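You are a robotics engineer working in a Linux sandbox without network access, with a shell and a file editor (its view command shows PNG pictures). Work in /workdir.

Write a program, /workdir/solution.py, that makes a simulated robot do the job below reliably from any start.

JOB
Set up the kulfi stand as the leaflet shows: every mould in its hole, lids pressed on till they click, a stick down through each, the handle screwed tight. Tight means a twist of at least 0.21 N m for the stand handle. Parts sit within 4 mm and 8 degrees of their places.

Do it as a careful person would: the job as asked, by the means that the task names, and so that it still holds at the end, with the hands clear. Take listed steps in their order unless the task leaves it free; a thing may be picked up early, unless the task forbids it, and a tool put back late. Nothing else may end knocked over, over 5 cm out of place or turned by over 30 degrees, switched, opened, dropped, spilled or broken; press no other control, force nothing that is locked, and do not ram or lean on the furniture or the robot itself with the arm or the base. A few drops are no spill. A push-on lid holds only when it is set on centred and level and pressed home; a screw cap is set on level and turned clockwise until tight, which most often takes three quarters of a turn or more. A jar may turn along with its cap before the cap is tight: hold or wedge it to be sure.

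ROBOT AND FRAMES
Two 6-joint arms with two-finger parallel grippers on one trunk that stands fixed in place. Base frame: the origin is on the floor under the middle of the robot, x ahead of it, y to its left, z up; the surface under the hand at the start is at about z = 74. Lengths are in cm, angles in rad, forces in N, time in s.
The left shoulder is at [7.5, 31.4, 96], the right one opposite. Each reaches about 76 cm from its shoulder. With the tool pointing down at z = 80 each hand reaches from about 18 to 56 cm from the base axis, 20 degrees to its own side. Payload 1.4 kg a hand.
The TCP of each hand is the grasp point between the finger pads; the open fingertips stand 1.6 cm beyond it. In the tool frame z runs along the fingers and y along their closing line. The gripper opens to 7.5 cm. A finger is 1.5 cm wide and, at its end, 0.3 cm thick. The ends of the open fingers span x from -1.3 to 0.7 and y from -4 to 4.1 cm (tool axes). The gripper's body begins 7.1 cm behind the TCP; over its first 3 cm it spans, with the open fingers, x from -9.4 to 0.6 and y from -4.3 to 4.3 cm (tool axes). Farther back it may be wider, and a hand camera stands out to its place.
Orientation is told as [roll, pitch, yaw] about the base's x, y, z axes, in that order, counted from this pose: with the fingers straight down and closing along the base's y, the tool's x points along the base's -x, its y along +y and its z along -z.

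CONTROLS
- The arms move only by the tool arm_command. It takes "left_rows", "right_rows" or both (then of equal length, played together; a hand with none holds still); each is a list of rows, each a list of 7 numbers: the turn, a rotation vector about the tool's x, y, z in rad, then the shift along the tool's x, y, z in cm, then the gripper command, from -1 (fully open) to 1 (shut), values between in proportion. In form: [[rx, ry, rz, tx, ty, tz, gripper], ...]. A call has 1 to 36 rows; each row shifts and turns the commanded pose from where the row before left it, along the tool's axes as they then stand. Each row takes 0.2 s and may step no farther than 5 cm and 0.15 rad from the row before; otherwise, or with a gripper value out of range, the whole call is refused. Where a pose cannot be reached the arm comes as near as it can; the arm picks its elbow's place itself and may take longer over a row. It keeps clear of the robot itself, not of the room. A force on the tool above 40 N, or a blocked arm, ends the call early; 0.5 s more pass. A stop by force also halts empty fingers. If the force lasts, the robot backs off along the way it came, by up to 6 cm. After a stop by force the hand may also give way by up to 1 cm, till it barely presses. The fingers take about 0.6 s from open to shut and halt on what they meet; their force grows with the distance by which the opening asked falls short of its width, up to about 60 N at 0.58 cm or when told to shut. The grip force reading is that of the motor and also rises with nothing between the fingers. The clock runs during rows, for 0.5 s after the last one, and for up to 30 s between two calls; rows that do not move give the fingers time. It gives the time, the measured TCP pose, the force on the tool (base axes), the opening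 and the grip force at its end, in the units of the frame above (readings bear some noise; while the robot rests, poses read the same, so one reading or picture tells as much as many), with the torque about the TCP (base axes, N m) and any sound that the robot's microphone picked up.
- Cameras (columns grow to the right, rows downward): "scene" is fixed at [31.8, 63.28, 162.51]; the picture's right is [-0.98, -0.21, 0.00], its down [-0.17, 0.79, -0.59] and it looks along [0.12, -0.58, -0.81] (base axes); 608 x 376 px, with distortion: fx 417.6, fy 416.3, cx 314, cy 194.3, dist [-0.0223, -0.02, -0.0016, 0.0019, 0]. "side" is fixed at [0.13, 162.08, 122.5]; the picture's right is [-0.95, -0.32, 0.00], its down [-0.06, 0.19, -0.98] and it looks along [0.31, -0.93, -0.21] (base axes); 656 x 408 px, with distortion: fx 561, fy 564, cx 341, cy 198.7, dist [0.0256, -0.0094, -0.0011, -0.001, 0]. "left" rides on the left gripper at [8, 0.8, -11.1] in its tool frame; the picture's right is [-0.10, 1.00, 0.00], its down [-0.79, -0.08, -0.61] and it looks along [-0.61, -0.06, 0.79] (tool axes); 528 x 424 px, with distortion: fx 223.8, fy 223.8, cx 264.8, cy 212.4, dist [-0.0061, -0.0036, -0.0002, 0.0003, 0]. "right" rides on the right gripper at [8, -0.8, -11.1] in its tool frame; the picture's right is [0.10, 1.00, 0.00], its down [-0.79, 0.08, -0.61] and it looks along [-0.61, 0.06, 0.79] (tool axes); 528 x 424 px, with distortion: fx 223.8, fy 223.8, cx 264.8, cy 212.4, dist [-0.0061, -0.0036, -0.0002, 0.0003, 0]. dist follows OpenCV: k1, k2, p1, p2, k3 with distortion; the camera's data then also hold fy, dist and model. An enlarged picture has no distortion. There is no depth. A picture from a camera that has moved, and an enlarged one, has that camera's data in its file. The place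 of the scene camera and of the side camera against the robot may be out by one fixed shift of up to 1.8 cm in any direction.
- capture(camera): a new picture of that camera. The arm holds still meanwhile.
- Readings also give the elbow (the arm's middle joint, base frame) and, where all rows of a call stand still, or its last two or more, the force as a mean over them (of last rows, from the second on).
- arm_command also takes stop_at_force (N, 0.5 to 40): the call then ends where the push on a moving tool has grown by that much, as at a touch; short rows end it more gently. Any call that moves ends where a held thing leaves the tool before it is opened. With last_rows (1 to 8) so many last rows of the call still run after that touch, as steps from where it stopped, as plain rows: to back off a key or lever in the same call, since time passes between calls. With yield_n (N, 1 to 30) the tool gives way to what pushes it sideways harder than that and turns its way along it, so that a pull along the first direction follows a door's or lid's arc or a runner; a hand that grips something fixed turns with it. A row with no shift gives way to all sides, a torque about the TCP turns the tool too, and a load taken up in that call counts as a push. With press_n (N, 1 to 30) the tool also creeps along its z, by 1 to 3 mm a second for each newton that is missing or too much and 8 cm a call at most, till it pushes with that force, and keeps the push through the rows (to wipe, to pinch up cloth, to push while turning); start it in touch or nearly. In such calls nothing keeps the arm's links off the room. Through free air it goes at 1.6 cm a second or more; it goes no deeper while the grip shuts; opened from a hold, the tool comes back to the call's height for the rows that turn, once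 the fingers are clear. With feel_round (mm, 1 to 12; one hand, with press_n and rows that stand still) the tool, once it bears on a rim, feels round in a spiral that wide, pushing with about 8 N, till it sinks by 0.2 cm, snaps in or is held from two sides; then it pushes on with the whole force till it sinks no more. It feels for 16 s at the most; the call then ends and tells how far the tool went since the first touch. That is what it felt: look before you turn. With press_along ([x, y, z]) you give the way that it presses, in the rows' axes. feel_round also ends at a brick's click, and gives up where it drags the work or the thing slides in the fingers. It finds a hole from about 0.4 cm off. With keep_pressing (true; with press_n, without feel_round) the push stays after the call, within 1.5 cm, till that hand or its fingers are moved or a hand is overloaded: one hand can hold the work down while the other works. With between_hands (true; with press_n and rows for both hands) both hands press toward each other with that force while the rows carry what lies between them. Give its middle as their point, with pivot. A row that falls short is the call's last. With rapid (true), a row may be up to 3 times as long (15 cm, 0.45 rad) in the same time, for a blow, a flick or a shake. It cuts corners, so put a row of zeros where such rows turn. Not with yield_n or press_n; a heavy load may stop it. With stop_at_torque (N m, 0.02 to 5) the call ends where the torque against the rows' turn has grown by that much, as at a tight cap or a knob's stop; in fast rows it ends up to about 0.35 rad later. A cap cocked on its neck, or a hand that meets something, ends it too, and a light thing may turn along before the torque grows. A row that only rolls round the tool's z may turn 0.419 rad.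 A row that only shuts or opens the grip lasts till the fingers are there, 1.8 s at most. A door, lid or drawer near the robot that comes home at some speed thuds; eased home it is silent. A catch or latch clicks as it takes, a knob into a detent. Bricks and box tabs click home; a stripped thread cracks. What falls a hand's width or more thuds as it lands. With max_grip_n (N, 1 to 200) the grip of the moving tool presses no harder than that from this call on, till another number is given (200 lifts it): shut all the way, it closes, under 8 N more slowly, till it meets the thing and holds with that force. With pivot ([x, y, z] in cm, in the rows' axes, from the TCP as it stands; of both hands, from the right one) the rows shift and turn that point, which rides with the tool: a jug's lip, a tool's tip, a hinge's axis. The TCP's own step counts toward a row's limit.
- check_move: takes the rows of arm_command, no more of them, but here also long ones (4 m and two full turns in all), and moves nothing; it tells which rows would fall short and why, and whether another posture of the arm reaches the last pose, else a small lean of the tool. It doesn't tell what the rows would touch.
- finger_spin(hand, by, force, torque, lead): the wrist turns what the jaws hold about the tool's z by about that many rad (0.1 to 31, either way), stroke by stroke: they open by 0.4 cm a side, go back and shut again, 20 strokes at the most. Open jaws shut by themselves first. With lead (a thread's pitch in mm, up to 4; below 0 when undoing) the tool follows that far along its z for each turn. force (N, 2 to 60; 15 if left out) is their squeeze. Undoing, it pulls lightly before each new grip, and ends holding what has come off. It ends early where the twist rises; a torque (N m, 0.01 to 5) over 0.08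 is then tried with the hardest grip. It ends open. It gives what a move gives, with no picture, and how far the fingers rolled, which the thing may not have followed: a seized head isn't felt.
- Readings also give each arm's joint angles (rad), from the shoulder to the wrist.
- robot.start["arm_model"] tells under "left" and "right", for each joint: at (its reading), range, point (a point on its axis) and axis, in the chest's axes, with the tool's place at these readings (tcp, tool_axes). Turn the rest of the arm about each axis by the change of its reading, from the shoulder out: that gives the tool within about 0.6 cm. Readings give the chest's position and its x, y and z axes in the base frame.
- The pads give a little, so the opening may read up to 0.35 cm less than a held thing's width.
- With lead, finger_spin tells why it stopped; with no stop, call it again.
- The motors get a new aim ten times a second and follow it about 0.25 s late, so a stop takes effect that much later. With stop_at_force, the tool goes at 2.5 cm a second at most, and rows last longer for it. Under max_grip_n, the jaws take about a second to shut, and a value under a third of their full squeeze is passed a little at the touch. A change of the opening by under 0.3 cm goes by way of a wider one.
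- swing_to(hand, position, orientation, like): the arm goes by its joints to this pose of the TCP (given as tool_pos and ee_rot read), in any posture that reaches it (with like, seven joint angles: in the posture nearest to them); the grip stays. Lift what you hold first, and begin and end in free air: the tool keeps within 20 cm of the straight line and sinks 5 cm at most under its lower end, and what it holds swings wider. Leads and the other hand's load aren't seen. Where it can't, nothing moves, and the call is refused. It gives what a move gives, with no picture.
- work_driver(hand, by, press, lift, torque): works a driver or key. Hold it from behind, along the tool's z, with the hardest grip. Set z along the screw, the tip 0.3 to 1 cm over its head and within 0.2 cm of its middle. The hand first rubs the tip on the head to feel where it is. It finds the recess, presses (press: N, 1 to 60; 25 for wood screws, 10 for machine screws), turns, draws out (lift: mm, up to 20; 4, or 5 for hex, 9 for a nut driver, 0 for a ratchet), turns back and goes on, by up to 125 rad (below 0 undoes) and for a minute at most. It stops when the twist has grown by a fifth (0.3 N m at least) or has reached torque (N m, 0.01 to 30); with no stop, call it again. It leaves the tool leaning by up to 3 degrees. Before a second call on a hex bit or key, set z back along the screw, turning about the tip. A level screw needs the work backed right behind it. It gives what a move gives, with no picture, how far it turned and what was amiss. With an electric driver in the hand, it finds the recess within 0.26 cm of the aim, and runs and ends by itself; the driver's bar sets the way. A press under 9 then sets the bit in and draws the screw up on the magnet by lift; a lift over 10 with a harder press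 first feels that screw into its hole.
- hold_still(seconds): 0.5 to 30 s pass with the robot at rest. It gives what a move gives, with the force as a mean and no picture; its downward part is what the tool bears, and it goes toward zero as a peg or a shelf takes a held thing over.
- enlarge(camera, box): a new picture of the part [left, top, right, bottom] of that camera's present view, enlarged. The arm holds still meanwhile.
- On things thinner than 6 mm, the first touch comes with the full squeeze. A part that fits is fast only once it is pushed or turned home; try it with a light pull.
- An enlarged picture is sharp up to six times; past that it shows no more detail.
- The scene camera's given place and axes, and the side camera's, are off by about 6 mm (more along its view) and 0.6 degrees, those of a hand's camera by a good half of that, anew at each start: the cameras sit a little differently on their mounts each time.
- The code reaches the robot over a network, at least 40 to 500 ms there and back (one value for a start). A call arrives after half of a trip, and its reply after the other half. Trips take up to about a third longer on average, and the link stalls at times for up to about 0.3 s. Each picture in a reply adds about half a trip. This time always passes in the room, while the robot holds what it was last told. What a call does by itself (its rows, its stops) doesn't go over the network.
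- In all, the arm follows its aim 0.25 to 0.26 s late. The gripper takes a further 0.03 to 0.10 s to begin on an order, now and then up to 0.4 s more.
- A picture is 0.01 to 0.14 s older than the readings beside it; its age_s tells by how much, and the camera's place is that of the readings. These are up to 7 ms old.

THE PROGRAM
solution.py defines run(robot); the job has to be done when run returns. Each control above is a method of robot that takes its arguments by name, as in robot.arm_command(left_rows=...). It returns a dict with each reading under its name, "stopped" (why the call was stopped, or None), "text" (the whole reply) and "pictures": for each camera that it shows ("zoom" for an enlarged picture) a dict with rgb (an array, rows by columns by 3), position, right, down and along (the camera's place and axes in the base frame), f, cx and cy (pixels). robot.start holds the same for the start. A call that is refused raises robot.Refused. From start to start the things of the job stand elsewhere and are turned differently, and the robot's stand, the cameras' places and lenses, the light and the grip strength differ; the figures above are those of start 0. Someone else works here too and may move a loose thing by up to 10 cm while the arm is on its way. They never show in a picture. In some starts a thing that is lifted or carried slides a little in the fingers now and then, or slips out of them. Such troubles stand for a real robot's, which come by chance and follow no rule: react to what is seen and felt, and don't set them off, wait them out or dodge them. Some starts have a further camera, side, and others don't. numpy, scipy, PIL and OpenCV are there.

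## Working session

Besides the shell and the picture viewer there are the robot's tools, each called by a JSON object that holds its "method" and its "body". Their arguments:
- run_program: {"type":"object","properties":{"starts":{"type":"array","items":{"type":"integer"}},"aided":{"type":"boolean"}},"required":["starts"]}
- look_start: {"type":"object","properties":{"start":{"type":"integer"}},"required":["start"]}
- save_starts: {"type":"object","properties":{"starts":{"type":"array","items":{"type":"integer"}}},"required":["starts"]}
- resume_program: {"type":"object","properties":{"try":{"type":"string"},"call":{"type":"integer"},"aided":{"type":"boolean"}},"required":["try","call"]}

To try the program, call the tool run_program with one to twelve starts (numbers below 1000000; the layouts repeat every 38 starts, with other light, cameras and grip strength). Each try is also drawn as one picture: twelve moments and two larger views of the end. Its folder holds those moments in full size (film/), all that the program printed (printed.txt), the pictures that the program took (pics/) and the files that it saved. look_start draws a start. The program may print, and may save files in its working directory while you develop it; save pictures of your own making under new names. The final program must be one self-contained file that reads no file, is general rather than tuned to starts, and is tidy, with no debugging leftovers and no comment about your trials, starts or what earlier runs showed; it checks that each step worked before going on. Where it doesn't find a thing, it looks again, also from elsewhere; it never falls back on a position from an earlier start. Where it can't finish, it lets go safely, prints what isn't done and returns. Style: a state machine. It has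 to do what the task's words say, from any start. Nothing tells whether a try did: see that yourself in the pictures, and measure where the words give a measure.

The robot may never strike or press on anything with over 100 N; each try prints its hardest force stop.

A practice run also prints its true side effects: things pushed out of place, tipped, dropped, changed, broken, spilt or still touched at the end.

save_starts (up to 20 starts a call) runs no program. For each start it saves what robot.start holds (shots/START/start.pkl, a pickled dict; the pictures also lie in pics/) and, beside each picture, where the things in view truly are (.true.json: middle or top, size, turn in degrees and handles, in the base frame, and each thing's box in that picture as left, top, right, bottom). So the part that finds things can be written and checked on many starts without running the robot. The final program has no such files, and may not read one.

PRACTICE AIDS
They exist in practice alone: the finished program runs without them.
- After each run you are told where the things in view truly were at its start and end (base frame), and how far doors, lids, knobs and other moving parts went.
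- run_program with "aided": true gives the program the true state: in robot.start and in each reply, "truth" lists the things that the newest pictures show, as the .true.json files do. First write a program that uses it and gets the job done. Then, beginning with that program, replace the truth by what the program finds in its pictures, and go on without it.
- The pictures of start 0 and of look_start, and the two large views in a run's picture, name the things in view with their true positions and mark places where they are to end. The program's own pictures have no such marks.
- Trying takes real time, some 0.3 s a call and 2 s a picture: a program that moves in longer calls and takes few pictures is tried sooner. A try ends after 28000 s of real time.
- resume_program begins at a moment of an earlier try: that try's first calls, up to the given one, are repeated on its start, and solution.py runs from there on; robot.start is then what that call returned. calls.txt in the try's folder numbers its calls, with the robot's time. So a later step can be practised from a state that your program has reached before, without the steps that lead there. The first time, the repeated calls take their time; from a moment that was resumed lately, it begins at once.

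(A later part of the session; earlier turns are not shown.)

```bash
cd /workdir; cat src/h_job.py
```

```text
# ---------------------------------------------------------------- the job

# In the leaflet's order: the part that has the mouths, where they are, how deep the part goes, how true the aim must be.
Fit = namedtuple("Fit", "base mouths depth within")
FITS = {
    "plate": Fit("stand", [UP * STUD_TOP], STUD_TOP - COLLAR_TOP, 0.06),
    "mould": Fit("plate", HOLES + UP * PLATE_TOP, COLLAR_TOP + PLATE_TOP - DISH_FLOOR, 0.2),
    "lid": Fit("mould", [UP * MOULD_TOP], LID_SEAT, 0.1),
    "stick": Fit("lid", [UP * LID_TOP], MOULD_TOP - LID_SEAT + LID_TOP - MOULD_FLOOR, 0.1),
    "handle": Fit("stand", [UP * STUD_TOP], THREAD_START, 0.06),
}
PATIENCE = 8
SEARCH_PLACES = grid([35.0, 52.0], [-30.0, -12.0, 6.0, 24.0, 42.0], [TABLE])
WOUND_BACK, MOST_STROKES = 1.8, 22
TWIST_AIM, TWIST_ENOUGH = 0.45, 0.32


class Mouth(namedtuple("Mouth", "kind base number")):
    """Where a part of this kind enters its base."""

    @property
    def p(self):
        return self.base.pose.carry(FITS[self.kind].mouths[self.number])

    @property
    def seat(self):
        return self.p - UP * FITS[self.kind].depth

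    def miss(self, part):
        """How far to the side the part's axis passes."""
        return length(part.pose.local(self.p)[:2])

    def holds(self, part, level=None):
        return self.miss(part) < 0.35 and abs(part.p[2] - (level or self.seat[2])) < 0.35 and part.pose.tilt < 0.13


class Job:
    """The state machine: each state does one step, checks it and names the next."""

    def __init__(self, robot):
        self.left, self.right = Hand(robot, "left"), Hand(robot, "right")
        self.left.partner, self.right.partner = self.right, self.left
        self.world = World([self.right, self.left])
        self.refusal = robot.Refused
        self.stand = self.watcher = None
        self.part = self.mouth = self.hand = None
        self.hold = self.frame = None
        self.failures = self.surveys = self.strokes = 0
        self.twist = 0.0

    def step(self, state):
        try:
            return getattr(self, state)()
        except (Trouble, self.refusal) as trouble:
            print(f"{state}: {trouble}")
            log('TROUBLE', state, trouble)
            self.failures += 1
            self.left.lead, self.right.lead = np.zeros((2, 6))
            if isinstance(trouble, Slip):
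                self.part.holder = self.part.in_hand = self.hand.load = None
            if state == "inspect" and not isinstance(trouble, StandMoved):
                self.part.mouth = None
            if self.failures > PATIENCE:
                return {"give_up": "clear_off", "clear_off": "report"}.get(state, "give_up")
            return "find_stand" if isinstance(trouble, StandMoved) else "recover"

    # -- what is where

    def assembly(self):
        return [self.stand] + [body for body in self.world.bodies if body.mouth]

    def free_mouths(self, kind):
        taken = [body.mouth for body in self.assembly()]
        mouths = [Mouth(kind, base, number) for base in self.assembly() if base.kind == FITS[kind].base
                  for number in range(len(FITS[kind].mouths))]
        return [mouth for mouth in mouths if mouth not in taken]

    def due(self):
        """The kind of part that is to be handled next."""
        return next((kind for kind in FITS if self.free_mouths(kind)), None) if self.stand else "stand"

    def waiting(self, kind):
        return [body for body in self.world.of_kind(kind) if not body.mouth]

    def cruise(self):
        """How high the fingertips must be to bring the present part over the stand."""
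        return max(body.point(body.shape.top)[2] for body in self.assembly()) + self.part.shape.top + 1.0

    def depth(self):
        """How deep the load is put in; a stick that is held too low down slides the last stretch by itself."""
        full, hold = FITS[self.part.kind].depth, self.part.in_hand.inverse().p[2]
        return hold - 4.0 if self.part.kind == "stick" and hold < full + 0.5 else full

    def clicked(self):
        return any("snap" in sound or "click" in sound for hand in self.world.hands for sound in hand.sounds)

    def onward(self):
        """The state that takes the present load further."""
        if not self.stand:
            return "set_down_stand"
        return "aim" if self.hold is None or self.hold.serves else "set_down"

    def work_place(self):
        """Between the trays and near their front edge, where both hands reach all holes."""
        corners = [self.world.one(kind).pose.carry(TRAY_SIZES[kind] * np.array([-1, side, 0]))
                   for kind, side in (("wide tray", 1), ("narrow tray", -1))]
        return np.array([np.clip(min(c[0] for c in corners) + 8.0, 37.0, 40.0), np.mean(corners, 0)[1] - 0.8, TABLE])

    # -- looking

    def watch(self, hand):
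        """Puts the idle hand where its camera sees the stand from the side."""
        if self.watcher is not hand:
            asides = np.array([15, 25, 35, 45]) * -np.sign(hand.foot[1])
            if not look_from(self.world, hand, self.stand.p, 22.0, 96.0, 40, asides):
                raise Trouble(f"the {hand.side} hand finds no place to watch from")
            self.watcher = hand

    def look(self, hands, points, pivot, guesses, group=(), least=FAINT):
        """New pictures, in which the present part, and the group of things if given, must show."""
        world = self.world
        views = world.pictures(hands, points)
        before = world.snapshot()
        world.follow(views, self.part, pivot, guesses)
        log('   look', [h.side for h in hands], self.part.kind, '%.2f group %.2f' % (self.part.support, mean_support(group)), ' '.join('%s:%.2f' % (b.kind[:3], b.support) for b in self.world.bodies if b.shown > 8))
        if group and mean_support(group) < FAIR:
            world.restore(before)
            raise StandMoved("the stand is not where it was")
        if self.part.support < least:
            world.restore(before)
            raise Trouble(f"the {self.part.kind} is not where it should be")

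    def look_at_stand(self, mouth, pivot, guesses):
        """Pictures of a mouth from both hands, in which the stand and the present part must show."""
        world, group = self.world, self.assembly()
        world.loosen(group, shift=0.05, spin=0.01)
        if mouth.kind in ("lid", "stick"):
            pile = [body for body in group if length(flat(body.p - mouth.p)) < 2]
            world.loosen(pile, shift=0.03, lean=0.005)
        points = np.r_[mouth.p + drum(-4.0, 1.0, 5.5), self.part.box(0.7)]
        self.look([self.hand, self.hand.partner], points, pivot, guesses, group)

    # -- the steps of the job

    def survey(self):
        self.surveys += 1
        for hand in (self.right, self.left):
            survey(self.world, hand, self.surveys == 1)
        for kind in (*TRAY_SIZES, "stand"):
            if not self.world.of_kind(kind):
                raise Trouble(f"the {kind} does not show")
        return "choose"

    def choose(self):
        """Picks the next part, its hand and its mouth; a part that has strayed comes first."""
        kind, hands = self.due(), self.world.hands
        if kind is None:
            return "reach_knob"
        if not self.waiting(kind):
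            self.part, self.mouth = Body(kind, Pose(self.stand.p)), None
            return "search"
        starts = [self.stand.p] if kind == "stick" else [hand.foot for hand in hands]
        for part in sorted(self.waiting(kind), key=lambda body: (
                body is not self.part and not body.fallen, min(length(flat(body.p - start)) for start in starts))):
            self.part, self.hold = part, None
            if not part.fallen and any(map(self.plan, sorted(hands, key=lambda hand: length(part.p - hand.foot)))):
                return "pick"
            if self.plan_fallen():
                return "pick_fallen"
        raise Trouble(f"no hand gets at a {kind}")

    def mouths_for(self, hand):
        """The free mouths for the present part, the farthest from this hand first."""
        mouths = self.free_mouths(self.part.kind) if self.stand else []
        return sorted(mouths, key=lambda mouth: -length(flat(mouth.p - hand.foot)))

    def assign(self, hand, grasp):
        self.hand, self.mouth, hand.grasp = hand, next(iter(self.mouths_for(hand)), None), grasp

    def plan(self, hand):
        """Whether this hand gets at the standing part, leaning enough to reach its mouth too."""
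        part, grasp = self.part, GRASPS[self.part.kind]
        self.assign(hand, grasp)
        points = [part.point(part.shape.top + grasp.lift + 2.0)]
        if self.mouth:
            points += [at_height(point, self.cruise()) for point in (self.mouth.p, (self.mouth.p + part.p) / 2)]
        options = [(0.4 * abs(turn) + 1.2 * pitch, hand.stance(part.point(grasp.height), pitch, turn))
                   for pitch, turn in product(pitches_for(hand, *points), np.radians(np.arange(-50, 51, 10)))]
        log('choose', part.kind, part.p, hand.side, np.degrees(pitches_for(hand, *points)))
        self.frame = roomiest(self.world, hand, options, grasp.opening, [part], grasp.lift + 2.5)
        return bool(self.frame)

    def plan_fallen(self):
        best = best_hold(self.world, self.part)
        if best:
            hand, self.part.pose, self.hold = best
            self.assign(hand, self.hold.grasp)
            log('choose fallen', self.part.kind, self.part.p, self.part.pose.axis, hand.side, self.hold.station, self.hold.ease, np.degrees(self.hold[3:]))
        return bool(best)

    def take_up(self, frame_now, back, lift, guesses):
        """Looks at the part from a step back of its hold, which frame_now gives, then takes it there and lifts it."""
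        world, hand, part = self.world, self.hand, self.part
        hand.opening, self.left.sounds, self.right.sounds = hand.grasp.opening, [], []
        travel(world, hand, frame_now().moved(back))
        self.look([hand], part.box(1.5), part.middle if part.fallen else part.p, guesses, least=FAIR)
        frame, aside = frame_now(), way_out(world, part)
        if hand.settle(frame, via=[frame.moved(back)]) > 0.5:
            raise Trouble(f"the fingers did not get down to the {part.kind}")
        take_hold(world, hand, part)
        hand.go(*[frame.moved(aside + UP * 1.5)] * int(aside.any()), frame.moved(aside + UP * lift), step=1.0)
        return self.onward()

    def pick(self):
        part, grasp = self.part, self.hand.grasp
        if self.stand:
            self.watch(self.hand.partner)
        return self.take_up(lambda: Pose(part.point(grasp.height), self.frame.R), UP * (part.shape.top - grasp.height + 2.0),
                            grasp.lift, [Guess(shift=0.15), Guess(shift=0.7, lean=0.08)])

    def set_down_stand(self):
        world, hand, stand, place = self.world, self.hand, self.part, self.work_place()
        R = hand.frame().R
        hand.go(frame_for(hand, R, place + UP * GRASPS["stand"].lift), step=2.0, rest=1)
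        self.look([hand], stand.box(1.0), hand.frame().p, slides(stand, 0.05))
        hand.lead = np.zeros(6)
        hand.go(frame_for(hand, R, place - UP * 0.1), step=0.4, rest=1)
        let_go(world, hand, stand.upright_at(at_height(stand.p, TABLE)))
        self.look([hand], stand.box(1.0), stand.p, [Guess(shift=0.1), Guess(shift=0.8)], least=FAIR)
        log('stand', stand.p, place)
        self.stand, self.failures = stand, 0
        return "choose"

    def berth_on_stand(self):
        """Picks a mouth that the load can be put in as it is held; gives the hand's orientation for that, or None."""
        hand, depth = self.hand, self.depth()
        for self.mouth in self.mouths_for(hand):
            seat = self.mouth.p - UP * depth
            options = [(0.4 * abs(turn), frame_for(hand, hand.stance(seat, 0.0, turn).R, seat))
                       for turn in np.radians(np.arange(-180, 180, 10))]
            frame = roomiest(self.world, hand, options, hand.grasp.release, [self.part, self.mouth.base], depth + 1.5)
            if frame:
                return frame.R
        return None

    def aim(self):
        """Brings the load just over its mouth, upright, by what both cameras show."""
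        self.watch(self.hand.partner)
        R = self.berth_on_stand()
        if R is None:
            return "set_down"
        hand, part, mouth = self.hand, self.part, self.mouth
        travel(self.world, hand, frame_for(hand, R, mouth.p + UP * (part.shape.top - part.in_hand.inverse().p[2] + 1.0)))
        for look in range(5):
            self.look_at_stand(mouth, hand.frame().p, slides(part, 0.03 if look else 0.15))
            log('   aim', part.kind, part.p - mouth.p, 'tilt %.1f' % np.degrees(part.pose.tilt), 'in hand', part.in_hand.inverse().p)
            self.frame = frame_for(hand, R, mouth.p)
            if look and mouth.miss(part) < 0.45 and part.pose.tilt < 0.03:
                hand.lower(self.frame, 0.25, FITS[part.kind].within)
                return "insert"
            hand.lower(self.frame, 1.1, 0.3)
        raise Trouble(f"the {part.kind} does not come to rest over its place")

    def insert(self):
        hand, part, depth = self.hand, self.part, self.depth()
        stages = [(1.2, 0.35, 0.3)] + [(depth + 0.4, depth - 0.45, max(0.4, depth / 9))] * int(depth > 1.2)
        for aim, least, step in stages:
            hand.go(self.frame.moved(-UP * aim), step=step, rest=1)
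            log('   in', part.kind, round(aim, 2), part.p - self.mouth.p, hand.force)
            if self.mouth.p[2] - part.p[2] < least:
                raise Trouble(f"the {part.kind} has caught on something")
        return "press_home" if part.kind == "lid" else "release"

    def press_home(self):
        hand, q = self.hand, self.hand.q.copy()
        for newtons in (8, 14, 20):
            hand.press(q, newtons)
            log('   press', newtons, self.part.p - self.mouth.p, hand.force)
            if self.clicked():
                hand.press(q, 1.0)
                return "release"
        raise Trouble("the lid does not click")

    def release(self):
        self.part.mouth = self.mouth
        let_go(self.world, self.hand, self.part.upright_at(self.mouth.seat))
        return "inspect"

    def inspect(self):
        """Sees whether the part that was let go sits in its place."""
        part, mouth = self.part, self.mouth
        self.look_at_stand(mouth, mouth.p, [Guess(0.1, 0.1, 0.03), Guess(0.5, 0.5, 0.1)])
        log('seated', part.kind, part.p - mouth.seat, 'miss %.2f tilt %.1f support %.2f' % (mouth.miss(part), np.degrees(part.pose.tilt), part.support))
        if not mouth.holds(part):
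            raise Trouble(f"the {part.kind} does not sit in its place")
        self.mouth, self.failures = None, 0
        return "choose"

    def knob(self):
        """The left hand's frame on the handle's knob, with the wrist wound back for a stroke."""
        return self.left.stance(self.part.point(KNOB_FOOT + 0.2), 0.0, WOUND_BACK)

    def reach_knob(self):
        self.hand, self.part = self.left, self.world.one("handle")
        self.watch(self.right)
        self.hand.grasp, self.hand.opening = GRASPS["handle"], GRASPS["handle"].opening
        travel(self.world, self.hand, self.knob().moved(UP * 3.4))
        return "screw"

    def screw(self):
        """One stroke. The hand pushes down meanwhile, so that the table keeps the stand from turning along."""
        hand, handle, grasp = self.hand, self.part, GRASPS["handle"]
        self.strokes += 1
        if self.strokes > MOST_STROKES:
            return "clear_off"
        self.world.loosen(self.assembly(), shift=0.15, spin=0.04)
        self.look_at_stand(handle.mouth, handle.p, [Guess(0.03, 0.1, 0.006)])
        gap = handle.p[2] - self.world.one("plate").point(HUB_TOP)[2]
        if hand.settle(self.knob()) > 0.5:
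            raise Trouble("the fingers did not get down to the knob")
        hand.grip(0.0, 50)
        if abs(hand.width - grasp.width) > 0.5:
            raise Trouble("the fingers did not close on the knob")
        start, end = hand.q[5], hand.limits[5, 0] + 0.35
        hand.press(hand.q, 15 if self.strokes > 1 else 4)
        reply = hand.roll(start - end, 0.4 if gap > 0.25 else 0.15, stop_at_torque=0.15)
        log('stroke', self.strokes, 'gap %.2f' % gap, hand.q[5].round(2), hand.width, hand.force, hand.torque)
        if reply["stopped"] or hand.torque[2] > 0.2:
            self.twist = self.draw_tight(end - 0.15)
        hand.play([hand.reading], step=0.8)
        hand.grip(grasp.opening)
        if self.twist >= TWIST_ENOUGH:
            withdraw(hand, 5.0)
            return "check"
        hand.roll(hand.q[5] - start, 0.41)
        return "screw"

    def draw_tight(self, end):
        """Turns on in small steps under a hard push, and gives the twist that the thread has borne."""
        hand, twists = self.hand, [0.0]
        hand.press(hand.q, 26)
        while len(twists) < 14 and hand.q[5] > end and twists[-1] < TWIST_AIM:
            hand.roll(0.05, 0.03)
            twists.append(hand.torque[2])
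            log('   tight', hand.q[5].round(3), hand.force, hand.torque)
            if len(twists) > 4 and max(twists) < 0.13:
                break
        return twists[-1]

    def check(self):
        """Looks the finished stand over, with both hands clear of it."""
        world, group = self.world, self.assembly()
        self.watch(self.left)
        world.loosen(group, shift=0.2, spin=0.05)
        world.loosen([self.part], rise=0.1)
        views = world.pictures([self.left, self.right], self.stand.p + drum(0, 17, 9.5))
        world.fit(views)
        if mean_support(group) < SEEN:
            regain(world, views, group, 3.0)
        for part in group[1:]:
            level = world.one("plate").point(HUB_TOP)[2] if part.kind == "handle" else part.mouth.seat[2]
            log('final', part.kind, 'miss %.2f dz %.2f tilt %.1f support %.2f (%d)' % (part.mouth.miss(part), part.p[2] - level, np.degrees(part.pose.tilt), part.support, part.shown))
            if part.shown > 20 and part.support < FAINT or not part.mouth.holds(part, level):
                print(f"not sure that a {part.kind} sits in its place")
        print(f"the stand is set up; the handle bore a twist of {self.twist:.2f} N m")
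        return "done"

    # -- when a step has not worked

    def free_hand(self):
        """Brings the working hand up and clear, and open unless it carries something or has shut on nothing."""
        hand = self.hand
        hand.play([hand.reading], step=0.8)
        if hand.load:
            withdraw(hand, max(self.mouth.p[2] + 2.0 - self.part.p[2], 0.0) if self.mouth else 0.0)
        else:
            hand.grip(max(hand.opening, hand.grasp.release) if hand.width > 0.2 and hand.grasp else hand.opening)
            withdraw(hand, np.clip(TABLE + 21 - hand.frame().p[2], 0.0, 4.0))

    def recover(self):
        """Goes on with a load that is still held; otherwise has the part looked for."""
        hand, part = self.hand, self.part
        if hand:
            self.free_hand()
        if hand and hand.load:
            return self.onward()
        if not self.stand:
            self.world.drop(part)
            return "survey"
        if part.mouth or part is self.stand:
            return "inspect" if self.mouth else "choose"
        return "search"

    def find_stand(self):
        world, hand = self.world, self.hand.partner
        self.free_hand()
        self.watcher = None
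        for aside in np.roll([0, 20, -20], self.failures - 1):
            if look_from(world, hand, self.stand.p, 20.0, 99.0, 25, [aside]):
                if regain(world, world.pictures([hand]), self.assembly(), 12.0):
                    break
        self.watch(hand)
        return "recover"

    def look_round(self, place):
        """Wide and enlarged pictures of a place from several sides, to keep; moulds that they disprove are missing too."""
        world, wide, enlarged = self.world, [], []
        self.hand = hand = self.left if place[1] > self.stand.p[1] else self.right
        self.watch(hand.partner)
        for aside in np.array([-35, 0, 35]) + 8 * (self.failures % 3 - 1):
            if look_from(world, hand, place, 14.0, 96.0, 18, aside * np.array([1.0, 0.7, 0.4])):
                hands = [hand] if wide else [hand, hand.partner]
                views = world.pictures(hands) + world.pictures(hands, place + drum(0, 9, 13.0))
                world.loosen(self.assembly(), shift=0.2 * (not wide), spin=0.03 * (not wide))
                world.fit(views)
                for mould in self.waiting("mould"):
                    log('   still', mould.p, round(mould.support, 2), round(mould.shown))
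                    if mould.shown > 40 and mould.support < 0.25:
                        log('gone', mould.p, mould.support, mould.shown)
                        world.drop(mould)
                wide += map(world.keep, views[:len(hands)])
                enlarged += map(world.keep, views[len(hands):])
        return wide, enlarged

    def scour(self, lost):
        """Sightings of parts like the lost one, zone by zone: where it was last, then all over the table."""
        world, kind, top = self.world, lost.kind, self.stand.p + UP * MOULD_TOP
        likely = [lost.upright_at(mouth.seat + UP * rise) for mouth in self.free_mouths(kind)
                  for rise in np.arange(0.0, min(FITS[kind].depth, 3.0) if mouth == self.mouth else 0.1, 0.7)]
        for place in [at_height(lost.p, TABLE), *sorted(SEARCH_PLACES, key=lambda place: length(place - lost.p))]:
            wide, enlarged = self.look_round(place)
            zones = [(place + UP, 13.0)] if wide else []
            if wide and length(place - self.stand.p) < 18:
                yield from sightings(world, enlarged, kind, likely)
                zones += [(self.stand.p + UP * COLLAR_TOP, RIM_RADIUS + 2), (top, RIM_RADIUS + 2)]
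            for centre, radius in zones:
                yield from sightings(world, enlarged, kind, hunches(world, wide, kind, centre, radius))

    def adopt(self, part):
        """Takes a sighted part in among the known ones; a lid counts as seated only if it has clicked."""
        self.part, self.mouth = self.world.add(part, [0.15] * 3 + [0.02] * 3), None
        if part.kind != "lid" or self.clicked():
            part.mouth = next((mouth for mouth in self.free_mouths(part.kind) if mouth.holds(part)), None)
        log('found', part.kind, '%.2f' % part.support, part.middle, part.pose.axis, 'seated' * bool(part.mouth))
        return part

    def search(self):
        """Looks for the missing parts of a kind, which may stand, lie or lean anywhere, or have dropped into place."""
        world, kind, found, doubtful = self.world, self.part.kind, [], []
        world.drop(self.part)
        for part in self.scour(self.part):
            if part.support > CLEAR and is_new(part, found):
                found.append(self.adopt(part))
            elif part.support > SEEN:
                doubtful.append(part)
            if len(world.of_kind(kind)) == TRAITS[kind].count:
                break
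        if not found and not doubtful:
            self.failures += 2
            raise Trouble(f"a {kind} is nowhere to be seen")
        if not found:
            self.adopt(best_first(doubtful)[0])
        return "choose"

    def pick_fallen(self):
        park(self.world, self.hand.partner)
        self.watcher = None
        return self.take_up(lambda: self.hold.frame(self.part.pose), -4 * self.hold.frame(self.part.pose).axis, 5.0,
                            [Guess(0.15, 0.05, 0.03), Guess(0.7, 0.2, 0.1)])

    def set_down(self):
        """Sets a part that is held askew down in a better way."""
        world, hand, part = self.world, self.hand, self.part
        self.failures += 1
        if self.failures > PATIENCE:
            return "give_up"
        pose, frame = berth(world, hand, self.hold is None or self.hold.rights)
        log('berth', pose.p, pose.axis)
        travel(world, hand, frame.moved(UP * 4.0))
        self.look([hand], part.box(1.0), hand.frame().p, slides(part, 0.15))
        put_down(world, hand, frame.R, pose)
        return "choose"

    def give_up(self):
        """Sets down a load that could not be placed."""
        world, hand = self.world, self.hand
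        if hand:
            self.free_hand()
        if hand and hand.load:
            pose, frame = berth(world, hand, hand.load.kind not in SLOPES or not hand.load.fallen)
            travel(world, hand, frame.moved(UP * 4.0))
            put_down(world, hand, frame.R, pose)
        return "clear_off"

    def clear_off(self):
        self.failures = PATIENCE
        for hand in (self.left, self.right):
            hand.grip(0.0 if hand.load else max(hand.opening, 5.0))
            point, pitch, _ = LOOKOUTS[hand.side][0]
            travel(self.world, hand, hand.stance(point, np.radians(pitch)))
        return "report"

    def report(self):
        left = [f"{TRAITS[kind].count - sum(body.mouth is not None for body in self.world.of_kind(kind))} {kind}"
                for kind in FITS]
        print("not done: the handle is not tight; still to be placed:", ", ".join(left))
        return "done"


def run(robot):
    job, state = Job(robot), "survey"
    while state != "done":
        state = job.step(state)
```

```bash
cd /workdir; cat src/a_basics.py src/b_shapes.py src/c_view.py
```

```text
"""Sets up the kulfi stand: plate, moulds, lids, sticks, handle.

The outlines of the parts are fitted to the hand cameras' pictures. The same fit
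finds how far each arm truly is from its readings. A state machine goes through
the leaflet's steps and checks each before the next. Lengths in cm, angles in rad.
"""
from collections import namedtuple
from itertools import chain, islice, product

import cv2
import numpy as np
from scipy.spatial import ConvexHull
from scipy.spatial.distance import cdist
from scipy.spatial.transform import Rotation

UP = np.array([0.0, 0.0, 1.0])
TOOL_DOWN = np.diag([-1.0, 1.0, -1.0])
TABLE, NEAR_EDGE = 74.0, 28.0


class Trouble(Exception):
    """A step did not work out."""


class StandMoved(Trouble):
    """The stand does not show where it was."""


class Slip(Trouble):
    """A load has left the fingers."""


# ---------------------------------------------------------------- geometry

def unit(v):
    return v / np.maximum(np.linalg.norm(v, axis=-1, keepdims=True), 1e-9)


def length(v):
    return float(np.linalg.norm(v))


def flat(v):
    return np.asarray(v, float) * [1, 1, 0]


def at_height(point, z):
    return np.array([point[0], point[1], z])


def heading(angle):
    return np.stack([np.cos(angle), np.sin(angle), 0 * angle], -1)


def bearing(v):
    return float(np.arctan2(v[1], v[0]))


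def turn_by(vector):
    return cv2.Rodrigues(np.asarray(vector, float))[0]


def turn_of(matrix):
    return Rotation.from_matrix(matrix).as_rotvec()


def turn_onto(a, b):
    """The shortest turn that takes direction a to direction b."""
    axis = np.cross(a, b)
    return turn_by(unit(axis) * np.arctan2(length(axis), np.dot(a, b)))


def grid(*axes):
    return np.stack(np.meshgrid(*axes, indexing="ij"), -1).reshape(-1, len(axes))


class Pose:
    def __init__(self, p=(0, 0, 0), R=None):
        self.p = np.array(p, float)
        self.R = np.eye(3) if R is None else np.array(R, float)

    def __matmul__(self, other):
        return Pose(self.p + self.R @ other.p, self.R @ other.R)

    def inverse(self):
        return Pose(-self.R.T @ self.p, self.R.T)

    def carry(self, points):
        return np.asarray(points, float) @ self.R.T + self.p

    def local(self, points):
        return (np.asarray(points, float) - self.p) @ self.R

    def moved(self, shift, turn=(0, 0, 0)):
        return Pose(self.p + shift, turn_by(turn) @ self.R)

    def turned(self, turn, pivot):
        R = turn_by(turn)
        return Pose(pivot + R @ (self.p - pivot), R @ self.R)

    def gap_to(self, other):
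        return np.r_[other.p - self.p, turn_of(other.R @ self.R.T)]

    @property
    def axis(self):
        return self.R[:, 2]

    @property
    def tilt(self):
        return float(np.arccos(np.clip(self.R[2, 2], -1, 1)))


# ---------------------------------------------------------------- the parts' shapes

# How an edge looks, in the channels grey, green and warm: inside minus outside.
BRIGHT, DARK, GREEN, WARM, ANY = np.array(
    [[1, 0, 0], [-1, 0, 0], [0, 1, 0], [0, 0, 1], [0, 0, 0]], np.float32)

TRAY_HEIGHT = 1.2
RIM_RADIUS, COLLAR_TOP, STUD_TOP, DISH_FLOOR = 8.6, 5.3, 8.2, 0.3
PLATE_TOP, HUB_RADIUS, HUB_TOP, HOLE_CIRCLE, HOLE_RADIUS = 0.16, 1.2, 1.6, 6.0, 1.98
MOULD_FOOT, MOULD_RADIUS, MOULD_FLOOR, MOULD_TOP = 1.35, 2.2, 0.2, 8.8
LID_RADIUS, LID_SEAT, LID_DECK, TUBE_RADIUS, LID_TOP = 2.5, 1.0, 1.2, 0.7, 2.0
STICK_RADIUS, STICK_TOP = 0.275, 13.0
THREAD_START, KNOB_RADIUS, KNOB_FOOT, HANDLE_TOP = 0.57, 1.5, 7.8, 9.6
TRAY_SIZES = {"wide tray": 15.5, "narrow tray": 13.06}
RACK, RACK_AT = (1.52, 12.1, 2.95), (9.55, 0, TRAY_HEIGHT)
HOLES = HOLE_CIRCLE * heading(np.arange(6) * np.pi / 3)
OPEN = 7.5


def spread(span, step, least=3):
    count = int(np.clip(span / step, least, 160))
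    return (np.arange(count) + 0.5) / count


class Edge:
    """trace(eye, step) gives points on the edge, its direction and its outward side."""

    def __init__(self, look, weight):
        self.look, self.weight = look, weight


class Ring(Edge):
    def __init__(self, z, radius, look, weight=1.0, half=None, centre=(0, 0, 0)):
        super().__init__(look, weight)
        self.centre, self.radius, self.half = at_height(centre, z), radius, half

    def trace(self, eye, step):
        out = heading(2 * np.pi * spread(2 * np.pi * self.radius, step, 12))
        points = self.centre + self.radius * out
        facing = np.sum(out * (eye - points), 1) * (eye[2] - self.centre[2])
        keep = {None: facing == facing, "far": facing < 0, "near": facing > 0}[self.half]
        return points[keep], np.cross(UP, out[keep]), out[keep]


class Flanks(Edge):
    def __init__(self, z0, z1, r0, r1, look, weight=1.0):
        super().__init__(look, weight)
        self.z0, self.z1, self.r0, self.slope = z0, z1, r0, (r1 - r0) / (z1 - z0)

    def trace(self, eye, step):
        cosine = (self.r0 + self.slope * (eye[2] - self.z0)) / max(length(eye[:2]), 1e-6)
        if abs(cosine) > 0.95:
            return (np.zeros((0, 3)),) * 3
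        span = self.z1 - self.z0
        rise = span * spread(span * length(eye[:2]) / length(eye), step, 2)
        out = heading(bearing(eye) + np.repeat([-1, 1], len(rise)) * np.arccos(cosine))
        rise = np.tile(rise, 2)[:, None]
        return out * (self.r0 + self.slope * rise) + UP * (self.z0 + rise), unit(out * self.slope + UP), out


class Line(Edge):
    def __init__(self, a, b, out, look, weight=1.0, half=None):
        super().__init__(look, weight)
        self.a, self.b, self.out, self.half = np.array(a, float), np.array(b, float), np.array(out, float), half

    def trace(self, eye, step):
        if self.half and (self.out @ (eye - self.a) > 0) != (self.half == "near"):
            return (np.zeros((0, 3)),) * 3
        points = self.a + spread(length(self.b - self.a), step)[:, None] * (self.b - self.a)
        return points, np.tile(unit(self.b - self.a), (len(points), 1)), np.tile(self.out, (len(points), 1))


def box_edges(hx, hy, height, look, weight, near_weight, centre=(0, 0, 0)):
    edges = []
    for out, reach, width in (((1, 0, 0), hx, hy), ((-1, 0, 0), hx, hy), ((0, 1, 0), hy, hx), ((0, -1, 0), hy, hx)):
        middle, along = np.multiply(out, reach) + centre, np.cross(UP, out) * (width - 0.4)
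        edges.append(Line(middle - along + UP * height, middle + along + UP * height, out, look, weight, "far"))
        edges.append(Line(middle - along, middle + along, out, look, near_weight, "near"))
    return edges


def drum(z0, z1, r0, r1=None):
    rim = heading(np.arange(16) * np.pi / 8)
    return np.r_[rim * r0 + UP * z0, rim * (r1 or r0) + UP * z1]


def block(xs, ys, zs):
    return grid(xs, ys, zs).astype(float)


class Shape:
    """Edges to look for, and convex solids that hide what lies behind them."""

    def __init__(self, edges=(), solids=()):
        self.edges, self.solids = list(edges), list(solids)
        self.faces = [np.unique(ConvexHull(s).equations.round(5), axis=0) for s in self.solids]
        corners = np.concatenate(self.solids) if self.solids else np.zeros((1, 3))
        self.middle, self.top = (corners.min(0) + corners.max(0)) / 2, corners[:, 2].max()
        self.reach = float(np.linalg.norm(corners - self.middle, axis=1).max())


def finger_shape(side):
    """One finger, from the middle of its tip's inner edge, in tool axes."""
    tip = [(0.55, 0, 0), (-0.5, 0, 0), (0.6, 0.25, 0), (-0.5, 0.25, 0)]
    knee = [(0.9, 0, -3.0), (-3.2, 0.1, -3.0), (0.9, 0.68, -3.0), (-3.2, 0.68, -3.0)]
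    root = [(1.15, 0.3, -8.2), (-9.4, 0.3, -8.2), (1.15, 2.7, -8.2), (-9.4, 2.7, -8.2)]
    return Shape(solids=[np.array(a + b) * [1, side, 1] for a, b in ((tip, knee), (knee, root))])


def open_jaws_shape():
    outer = [(0.79, 0.154, -0.113), (0.883, 0.63, -3.076), (1.041, 1.888, -6.387)]
    inner = [(0.492, 0.008, 0.0), (-0.492, 0.006, 0.0), (-1.747, 0.002, -1.44), (-4.028, 0.15, -4.031)]
    edges = []
    for side in (-1, 1):
        for corners, out in ((outer, side), (inner, -side)):
            corners = (np.array(corners) + [0, OPEN / 2, 0]) * [1, side, 1]
            edges += [Line(a, b, (0, out, 0), DARK) for a, b in zip(corners, corners[1:])]
        edges.append(Line((0.58, side * (OPEN / 2 + 0.02), 0), (0.58, side * (OPEN / 2 + 0.1), 0), UP, DARK, 4.0))
    return Shape(edges)


def mould_radius(z):
    return MOULD_FOOT + (MOULD_RADIUS - MOULD_FOOT) * z / MOULD_TOP


def tray_edges(kind):
    return box_edges(TRAY_SIZES[kind], TRAY_SIZES[kind], 1.0, DARK, 0.6, 0.2)


SHAPES = {
    "stand": Shape(
        [Ring(0.9, 8.5, ANY, 0.15, "far"), Ring(0.9, 8.5, ANY, 0.15, "near"),
         Flanks(0.7, 4.6, 0.7, 0.7, ANY), Ring(COLLAR_TOP, 1.5, ANY, 0.5),
         Flanks(COLLAR_TOP + 0.2, STUD_TOP - 0.2, 0.4, 0.4, ANY), Ring(STUD_TOP, 0.36, ANY, 0.5, "far")],
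        [drum(0, 4.8, 0.7), drum(4.8, COLLAR_TOP, 1.5), drum(COLLAR_TOP, STUD_TOP, 0.4)]),
    "plate": Shape(
        [Ring(PLATE_TOP, RIM_RADIUS, ANY, 1.0, "far"), Ring(PLATE_TOP / 2, RIM_RADIUS, ANY, 0.5, "near"),
         Ring(HUB_TOP, 0.44, DARK), Flanks(0.3, HUB_TOP - 0.1, HUB_RADIUS, HUB_RADIUS, ANY, 0.5)]
        + [Ring(PLATE_TOP, HOLE_RADIUS, ANY, 1.0, "near", hole) for hole in HOLES]
        + [Ring(PLATE_TOP / 2, HOLE_RADIUS, ANY, 0.5, "far", hole) for hole in HOLES],
        [drum(0, PLATE_TOP, RIM_RADIUS), drum(PLATE_TOP, HUB_TOP, HUB_RADIUS)]),
    "mould": Shape(
        [Ring(MOULD_TOP, MOULD_RADIUS - 0.02, ANY),
         Flanks(0.3, 8.5, mould_radius(0.3), mould_radius(8.5), ANY), Ring(0.05, MOULD_FOOT, ANY, 0.3, "near")],
        [drum(0, MOULD_TOP, MOULD_FOOT, MOULD_RADIUS)]),
    "lid": Shape(
        [Ring(LID_DECK - 0.03, LID_RADIUS, GREEN, 1.0, "far"), Ring(0, LID_RADIUS, GREEN, 1.0, "near"),
         Flanks(0.1, LID_DECK - 0.1, LID_RADIUS, LID_RADIUS, GREEN), Ring(LID_TOP, 0.45, DARK, 0.5)],
        [drum(0, LID_DECK, LID_RADIUS), drum(LID_DECK, LID_TOP, TUBE_RADIUS)]),
    "stick": Shape(
        [Flanks(0.15, STICK_TOP - 0.15, STICK_RADIUS, STICK_RADIUS, WARM),
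         Ring(STICK_TOP, STICK_RADIUS - 0.03, WARM, 1.0, "far"), Ring(0, STICK_RADIUS - 0.03, WARM, 1.0, "near")],
        [drum(0, STICK_TOP, STICK_RADIUS)]),
    "handle": Shape(
        [Flanks(0.1, 1.6, 1.0, 1.0, ANY), Ring(0, 1.0, ANY, 0.5, "near"), Flanks(2.6, KNOB_FOOT, 0.48, 0.48, ANY),
         Flanks(KNOB_FOOT + 0.3, HANDLE_TOP - 0.3, 1.45, 1.45, DARK, 0.7),
         Ring(HANDLE_TOP, 1.4, DARK, 0.7, "far"), Ring(KNOB_FOOT, 1.4, DARK, 0.5, "near")],
        [drum(0, 1.9, 1.0), drum(1.9, KNOB_FOOT, 0.48), drum(KNOB_FOOT, HANDLE_TOP, KNOB_RADIUS)]),
    "wide tray": Shape(tray_edges("wide tray")),
    "narrow tray": Shape(
        tray_edges("narrow tray")[2:] + box_edges(*RACK, WARM, 0.5, 0.2, RACK_AT),
        [block((-RACK[0], RACK[0]), np.linspace(-RACK[1], RACK[1], 9), (0, RACK[2])) + RACK_AT]),
    "finger-": finger_shape(-1),
    "finger+": finger_shape(1),
    "palm": Shape(solids=[block((-9.4, 1.2), (-4.6, 4.6), (-22, -7.9))]),
    "open jaws": open_jaws_shape(),
}


Traits = namedtuple("Traits", "count radius spins")
TRAITS = {
    "wide tray": Traits(1, 0.0, np.radians([-12, -6, 0, 6, 12])),
    "narrow tray": Traits(1, 0.0, np.radians([-12, -6, 0, 6, 12])),
    "stand": Traits(1, RIM_RADIUS, [0.0]),
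    "plate": Traits(1, RIM_RADIUS, np.radians(np.arange(0, 60, 10))),
    "mould": Traits(6, MOULD_RADIUS, [0.0]),
    "lid": Traits(6, LID_RADIUS, [0.0]),
    "stick": Traits(6, STICK_RADIUS, [0.0]),
    "handle": Traits(1, KNOB_RADIUS, [0.0]),
}


SLOPES = {"mould": 0.096, "stick": 0.0, "handle": 0.055}  # of the long parts' axes, when they lie on their sides


def lying(kind, share, slope):
    """A long part on the floor, with its axis at this slope and that share of its length over the origin."""
    R, shape = turn_by([0, np.pi / 2 - slope, 0]), SHAPES[kind]
    return Pose([-share * shape.top * R[0, 2], 0, -(np.concatenate(shape.solids) @ R[2]).min()], R)


class Body:
    """A thing whose pose is known; the origin is the middle of its foot."""

    def __init__(self, kind, pose):
        self.kind, self.shape, self.pose = kind, SHAPES[kind], pose
        self.holder = None
        self.in_hand = None
        self.mouth = None
        self.slot = None
        self.support = 0.0
        self.shown = 0

    @property
    def p(self):
        return self.pose.p

    @property
    def middle(self):
        return self.pose.carry(self.shape.middle)

    @property
    def fallen(self):
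        return self.pose.tilt > 0.17

    def point(self, z):
        return self.pose.carry(UP * z)

    def box(self, margin=0.0):
        """Points that enclose it."""
        reach = TRAITS[self.kind].radius + margin
        return self.pose.carry(drum(-margin, self.shape.top + margin, reach))

    def clearance(self, points):
        """How near these points come to it."""
        local = self.pose.local(points)
        return min([(local @ faces[:, :3].T + faces[:, 3]).max(1).min() for faces in self.shape.faces], default=np.inf)

    def upright_at(self, place):
        return Pose(place, turn_onto(self.pose.axis, UP) @ self.pose.R)

    def nudge(self, change):
        self.pose = self.pose.moved(change[:3], change[3:])


# ---------------------------------------------------------------- pictures

Marks = namedtuple("Marks", "points uv normal look weight owner")


class View:
    """A picture with its camera."""

    def __init__(self, picture, eye):
        self.eye = eye
        self.rgb = np.ascontiguousarray(picture["rgb"])
        self.size = np.array(self.rgb.shape[1::-1])
        axes = np.array([picture["right"], picture["down"], picture["along"]]).T
        self.pose = Pose(picture["position"], Rotation.from_matrix(axes).as_matrix())
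        self.f = np.array([picture["f"], picture.get("fy", picture["f"])])
        self.c = np.array([picture["cx"], picture["cy"]])
        self.dist = np.array(picture.get("dist", np.zeros(5)), float)
        r, g, b = cv2.GaussianBlur(self.rgb.astype(np.float32), (0, 0), 0.6).transpose(2, 0, 1)
        self.channels = np.dstack([0.3 * r + 0.59 * g + 0.11 * b, 1.5 * g - 0.75 * (r + b), r - b])
        self.heeded, self.slopes, self.hands = np.ones(self.rgb.shape, np.float32), {}, None

    def mute(self, marks):
        """Leaves the edges at these marks out of all later ratings."""
        for (u, v), scale in zip(marks.uv.round().astype(int).tolist(), self.per_cm(marks.points)):
            cv2.circle(self.heeded, (u, v), int(1.5 + 0.12 * scale), (0, 0, 0), -1)
        self.slopes = {}

    def pixels(self, points):
        X = self.pose.local(points)
        z = np.maximum(X[..., 2], 0.5)
        x, y = X[..., 0] / z, X[..., 1] / z
        k1, k2, p1, p2, k3 = self.dist
        r2 = np.minimum(x * x + y * y, 3.0)
        g = 1 + r2 * (k1 + r2 * (k2 + r2 * k3))
        return np.stack([x * g + 2 * p1 * x * y + p2 * (r2 + 2 * x * x),
                         y * g + 2 * p2 * x * y + p1 * (r2 + 2 * y * y)], -1) * self.f + self.c

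    def inside(self, uv):
        return np.all((uv > 3) & (uv < self.size - 4), -1)

    def per_cm(self, points):
        return self.f[0] / np.maximum(self.pose.local(points)[..., 2], 5.0)

    @staticmethod
    def sample(image, uv):
        spots = uv.reshape(-1, 2).astype(np.float32)
        padded = np.r_[spots, np.zeros((256 - len(spots) % 256, 2), np.float32)].reshape(-1, 256, 2)
        values = cv2.remap(image, padded, None, cv2.INTER_LINEAR, borderMode=cv2.BORDER_REPLICATE)
        return values.reshape(-1, 3)[:len(spots)].reshape(*uv.shape[:-1], 3)

    def hidden(self, points, owner, blockers):
        """Which points lie behind a solid of one of the blockers."""
        hidden = np.zeros(len(points), bool)
        sight = unit(points - self.pose.p)
        for body in blockers:
            middle = body.middle - self.pose.p
            near = np.flatnonzero(middle @ middle - (sight @ middle) ** 2 < (body.shape.reach + 0.3) ** 2)
            if not len(near):
                continue
            start = body.pose.local(points[near])
            way = body.pose.local(self.pose.p) - start
            own = np.array([owner[i] is body for i in near])
            margin = np.where(own, -0.04, 0.08)[:, None]
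            skip = np.where(own, 0.0, 0.2 / np.linalg.norm(way, axis=1))
            for faces in body.shape.faces:
                closing = way @ faces[:, :3].T + 1e-9
                t = (margin - start @ faces[:, :3].T - faces[:, 3]) / closing
                enter = np.maximum(np.where(closing < 0, t, -np.inf).max(1), skip)
                hidden[near] |= enter < np.minimum(np.where(closing > 0, t, np.inf).min(1), 1.0)
        return hidden

    def marks(self, bodies, blockers, spacing=4.0, crop=True):
        """Points on the bodies' edges that this picture should show."""
        rows = []
        for body in bodies:
            eye = body.pose.local(self.pose.p)
            step = spacing / self.per_cm(body.middle)
            for edge in body.shape.edges:
                points, along, out = edge.trace(eye, step)
                count = len(points)
                rows.append((body.pose.carry(points), along @ body.pose.R.T, out @ body.pose.R.T,
                             np.tile(edge.look, (count, 1)), np.full(count, edge.weight), np.full(count, body)))
        points, along, out, look, weight, owner = (np.concatenate(column) for column in zip(*rows))
        uv = self.pixels(points)
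        keep = np.flatnonzero((self.inside(uv) | (not crop)) & (self.pose.local(points)[:, 2] > 3))
        keep = keep[~self.hidden(points[keep], owner[keep], blockers)]
        points, uv = points[keep], uv[keep]
        normal = unit(self.pixels(points + 0.01 * along[keep]) - uv)[:, ::-1] * [-1, 1]
        normal *= np.where(np.sum(normal * (self.pixels(points + 0.01 * out[keep]) - uv), 1) < 0, -1, 1)[:, None]
        return Marks(points, uv, normal, look[keep], weight[keep], owner[keep])

    @staticmethod
    def contrast(slope, look):
        """The part of a slope in three channels that counts for an edge of this look."""
        either = np.sqrt(slope ** 2 @ np.float32([1.0, 0.3, 0.3]))
        return np.where(look.any(-1), np.sum(slope * look, -1), either)

    def offsets(self, marks, reach):
        """How far the nearest fitting edge lies from each mark, in pixels, and how clear it is."""
        span = np.ceil(reach.max()) + 1.5
        steps = np.arange(-span, span + 0.1, 0.5)
        spots = marks.uv[:, None] + steps[:, None] * marks.normal[:, None]
        along = 1.3 * marks.normal[:, None, ::-1] * [-1, 1]
        profile = sum(self.sample(self.channels, spots + k * along) for k in (-1, 0, 1)) / 3
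        slope = self.contrast((profile[:, :-4] - profile[:, 4:]) / 2, marks.look[:, None])
        before, here, after, steps = slope[:, :-2], slope[:, 1:-1], slope[:, 2:], steps[3:-3]
        peak = (here >= before) & (here > after) & (here > 1) & (np.abs(steps) <= reach[:, None])
        merit = np.where(peak, np.sqrt(np.abs(here)) * np.exp(-(steps / reach[:, None]) ** 2), 0)
        best = np.arange(len(merit)), merit.argmax(1)
        a, b, c = before[best], here[best], after[best]
        offset = steps[best[1]] + 0.25 * (a - c) / np.minimum(a - 2 * b + c, -1e-3)
        found = merit[best] > 0
        return np.where(found, offset, 0), np.where(found, np.clip((b - 1) / 4, 0, 1), 0)

    def agreement(self, marks, uv, blur):
        """From -1 to 1: how well the picture at uv has the marks' edges."""
        if blur not in self.slopes:
            sharp = [cv2.Sobel(self.channels, cv2.CV_32F, *d) * self.heeded for d in ((1, 0), (0, 1))]
            self.slopes[blur] = [cv2.GaussianBlur(slope, (0, 0), blur) * (-blur / 8) for slope in sharp]
        du, dv = (self.sample(slope, uv) for slope in self.slopes[blur])
        nu, nv = marks.normal[:, :1].astype(np.float32), marks.normal[:, 1:].astype(np.float32)
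        across = self.contrast(du * nu + dv * nv, marks.look)
        along = self.contrast(dv * nu - du * nv, marks.look) ** 2
        keyed = marks.look.any(-1)
        return (across * np.abs(across) - np.where(keyed, 0, along)) / (across ** 2 + along + np.where(keyed, 20, 4))

    def rate(self, bodies, shifts, blockers, blur):
        """How well the picture would bear these bodies out after each of the shifts."""
        marks = self.marks(bodies, bodies, spacing=3 * blur, crop=False)
        if len(marks.uv) < 4:
            return np.zeros(len(shifts))
        rates = np.stack([self.pixels(marks.points + e) - self.pixels(marks.points - e) for e in np.eye(3) / 2])
        uv = marks.uv + np.tensordot(shifts, rates, 1)
        weight = marks.weight * self.inside(uv) * ~self.hidden(marks.points, marks.owner, blockers)
        weight = weight * self.sample(self.heeded, uv)[..., 0]
        return np.sum(weight * self.agreement(marks, uv, blur), 1) / np.maximum(weight.sum(1), 0.6 * marks.weight.sum())
```

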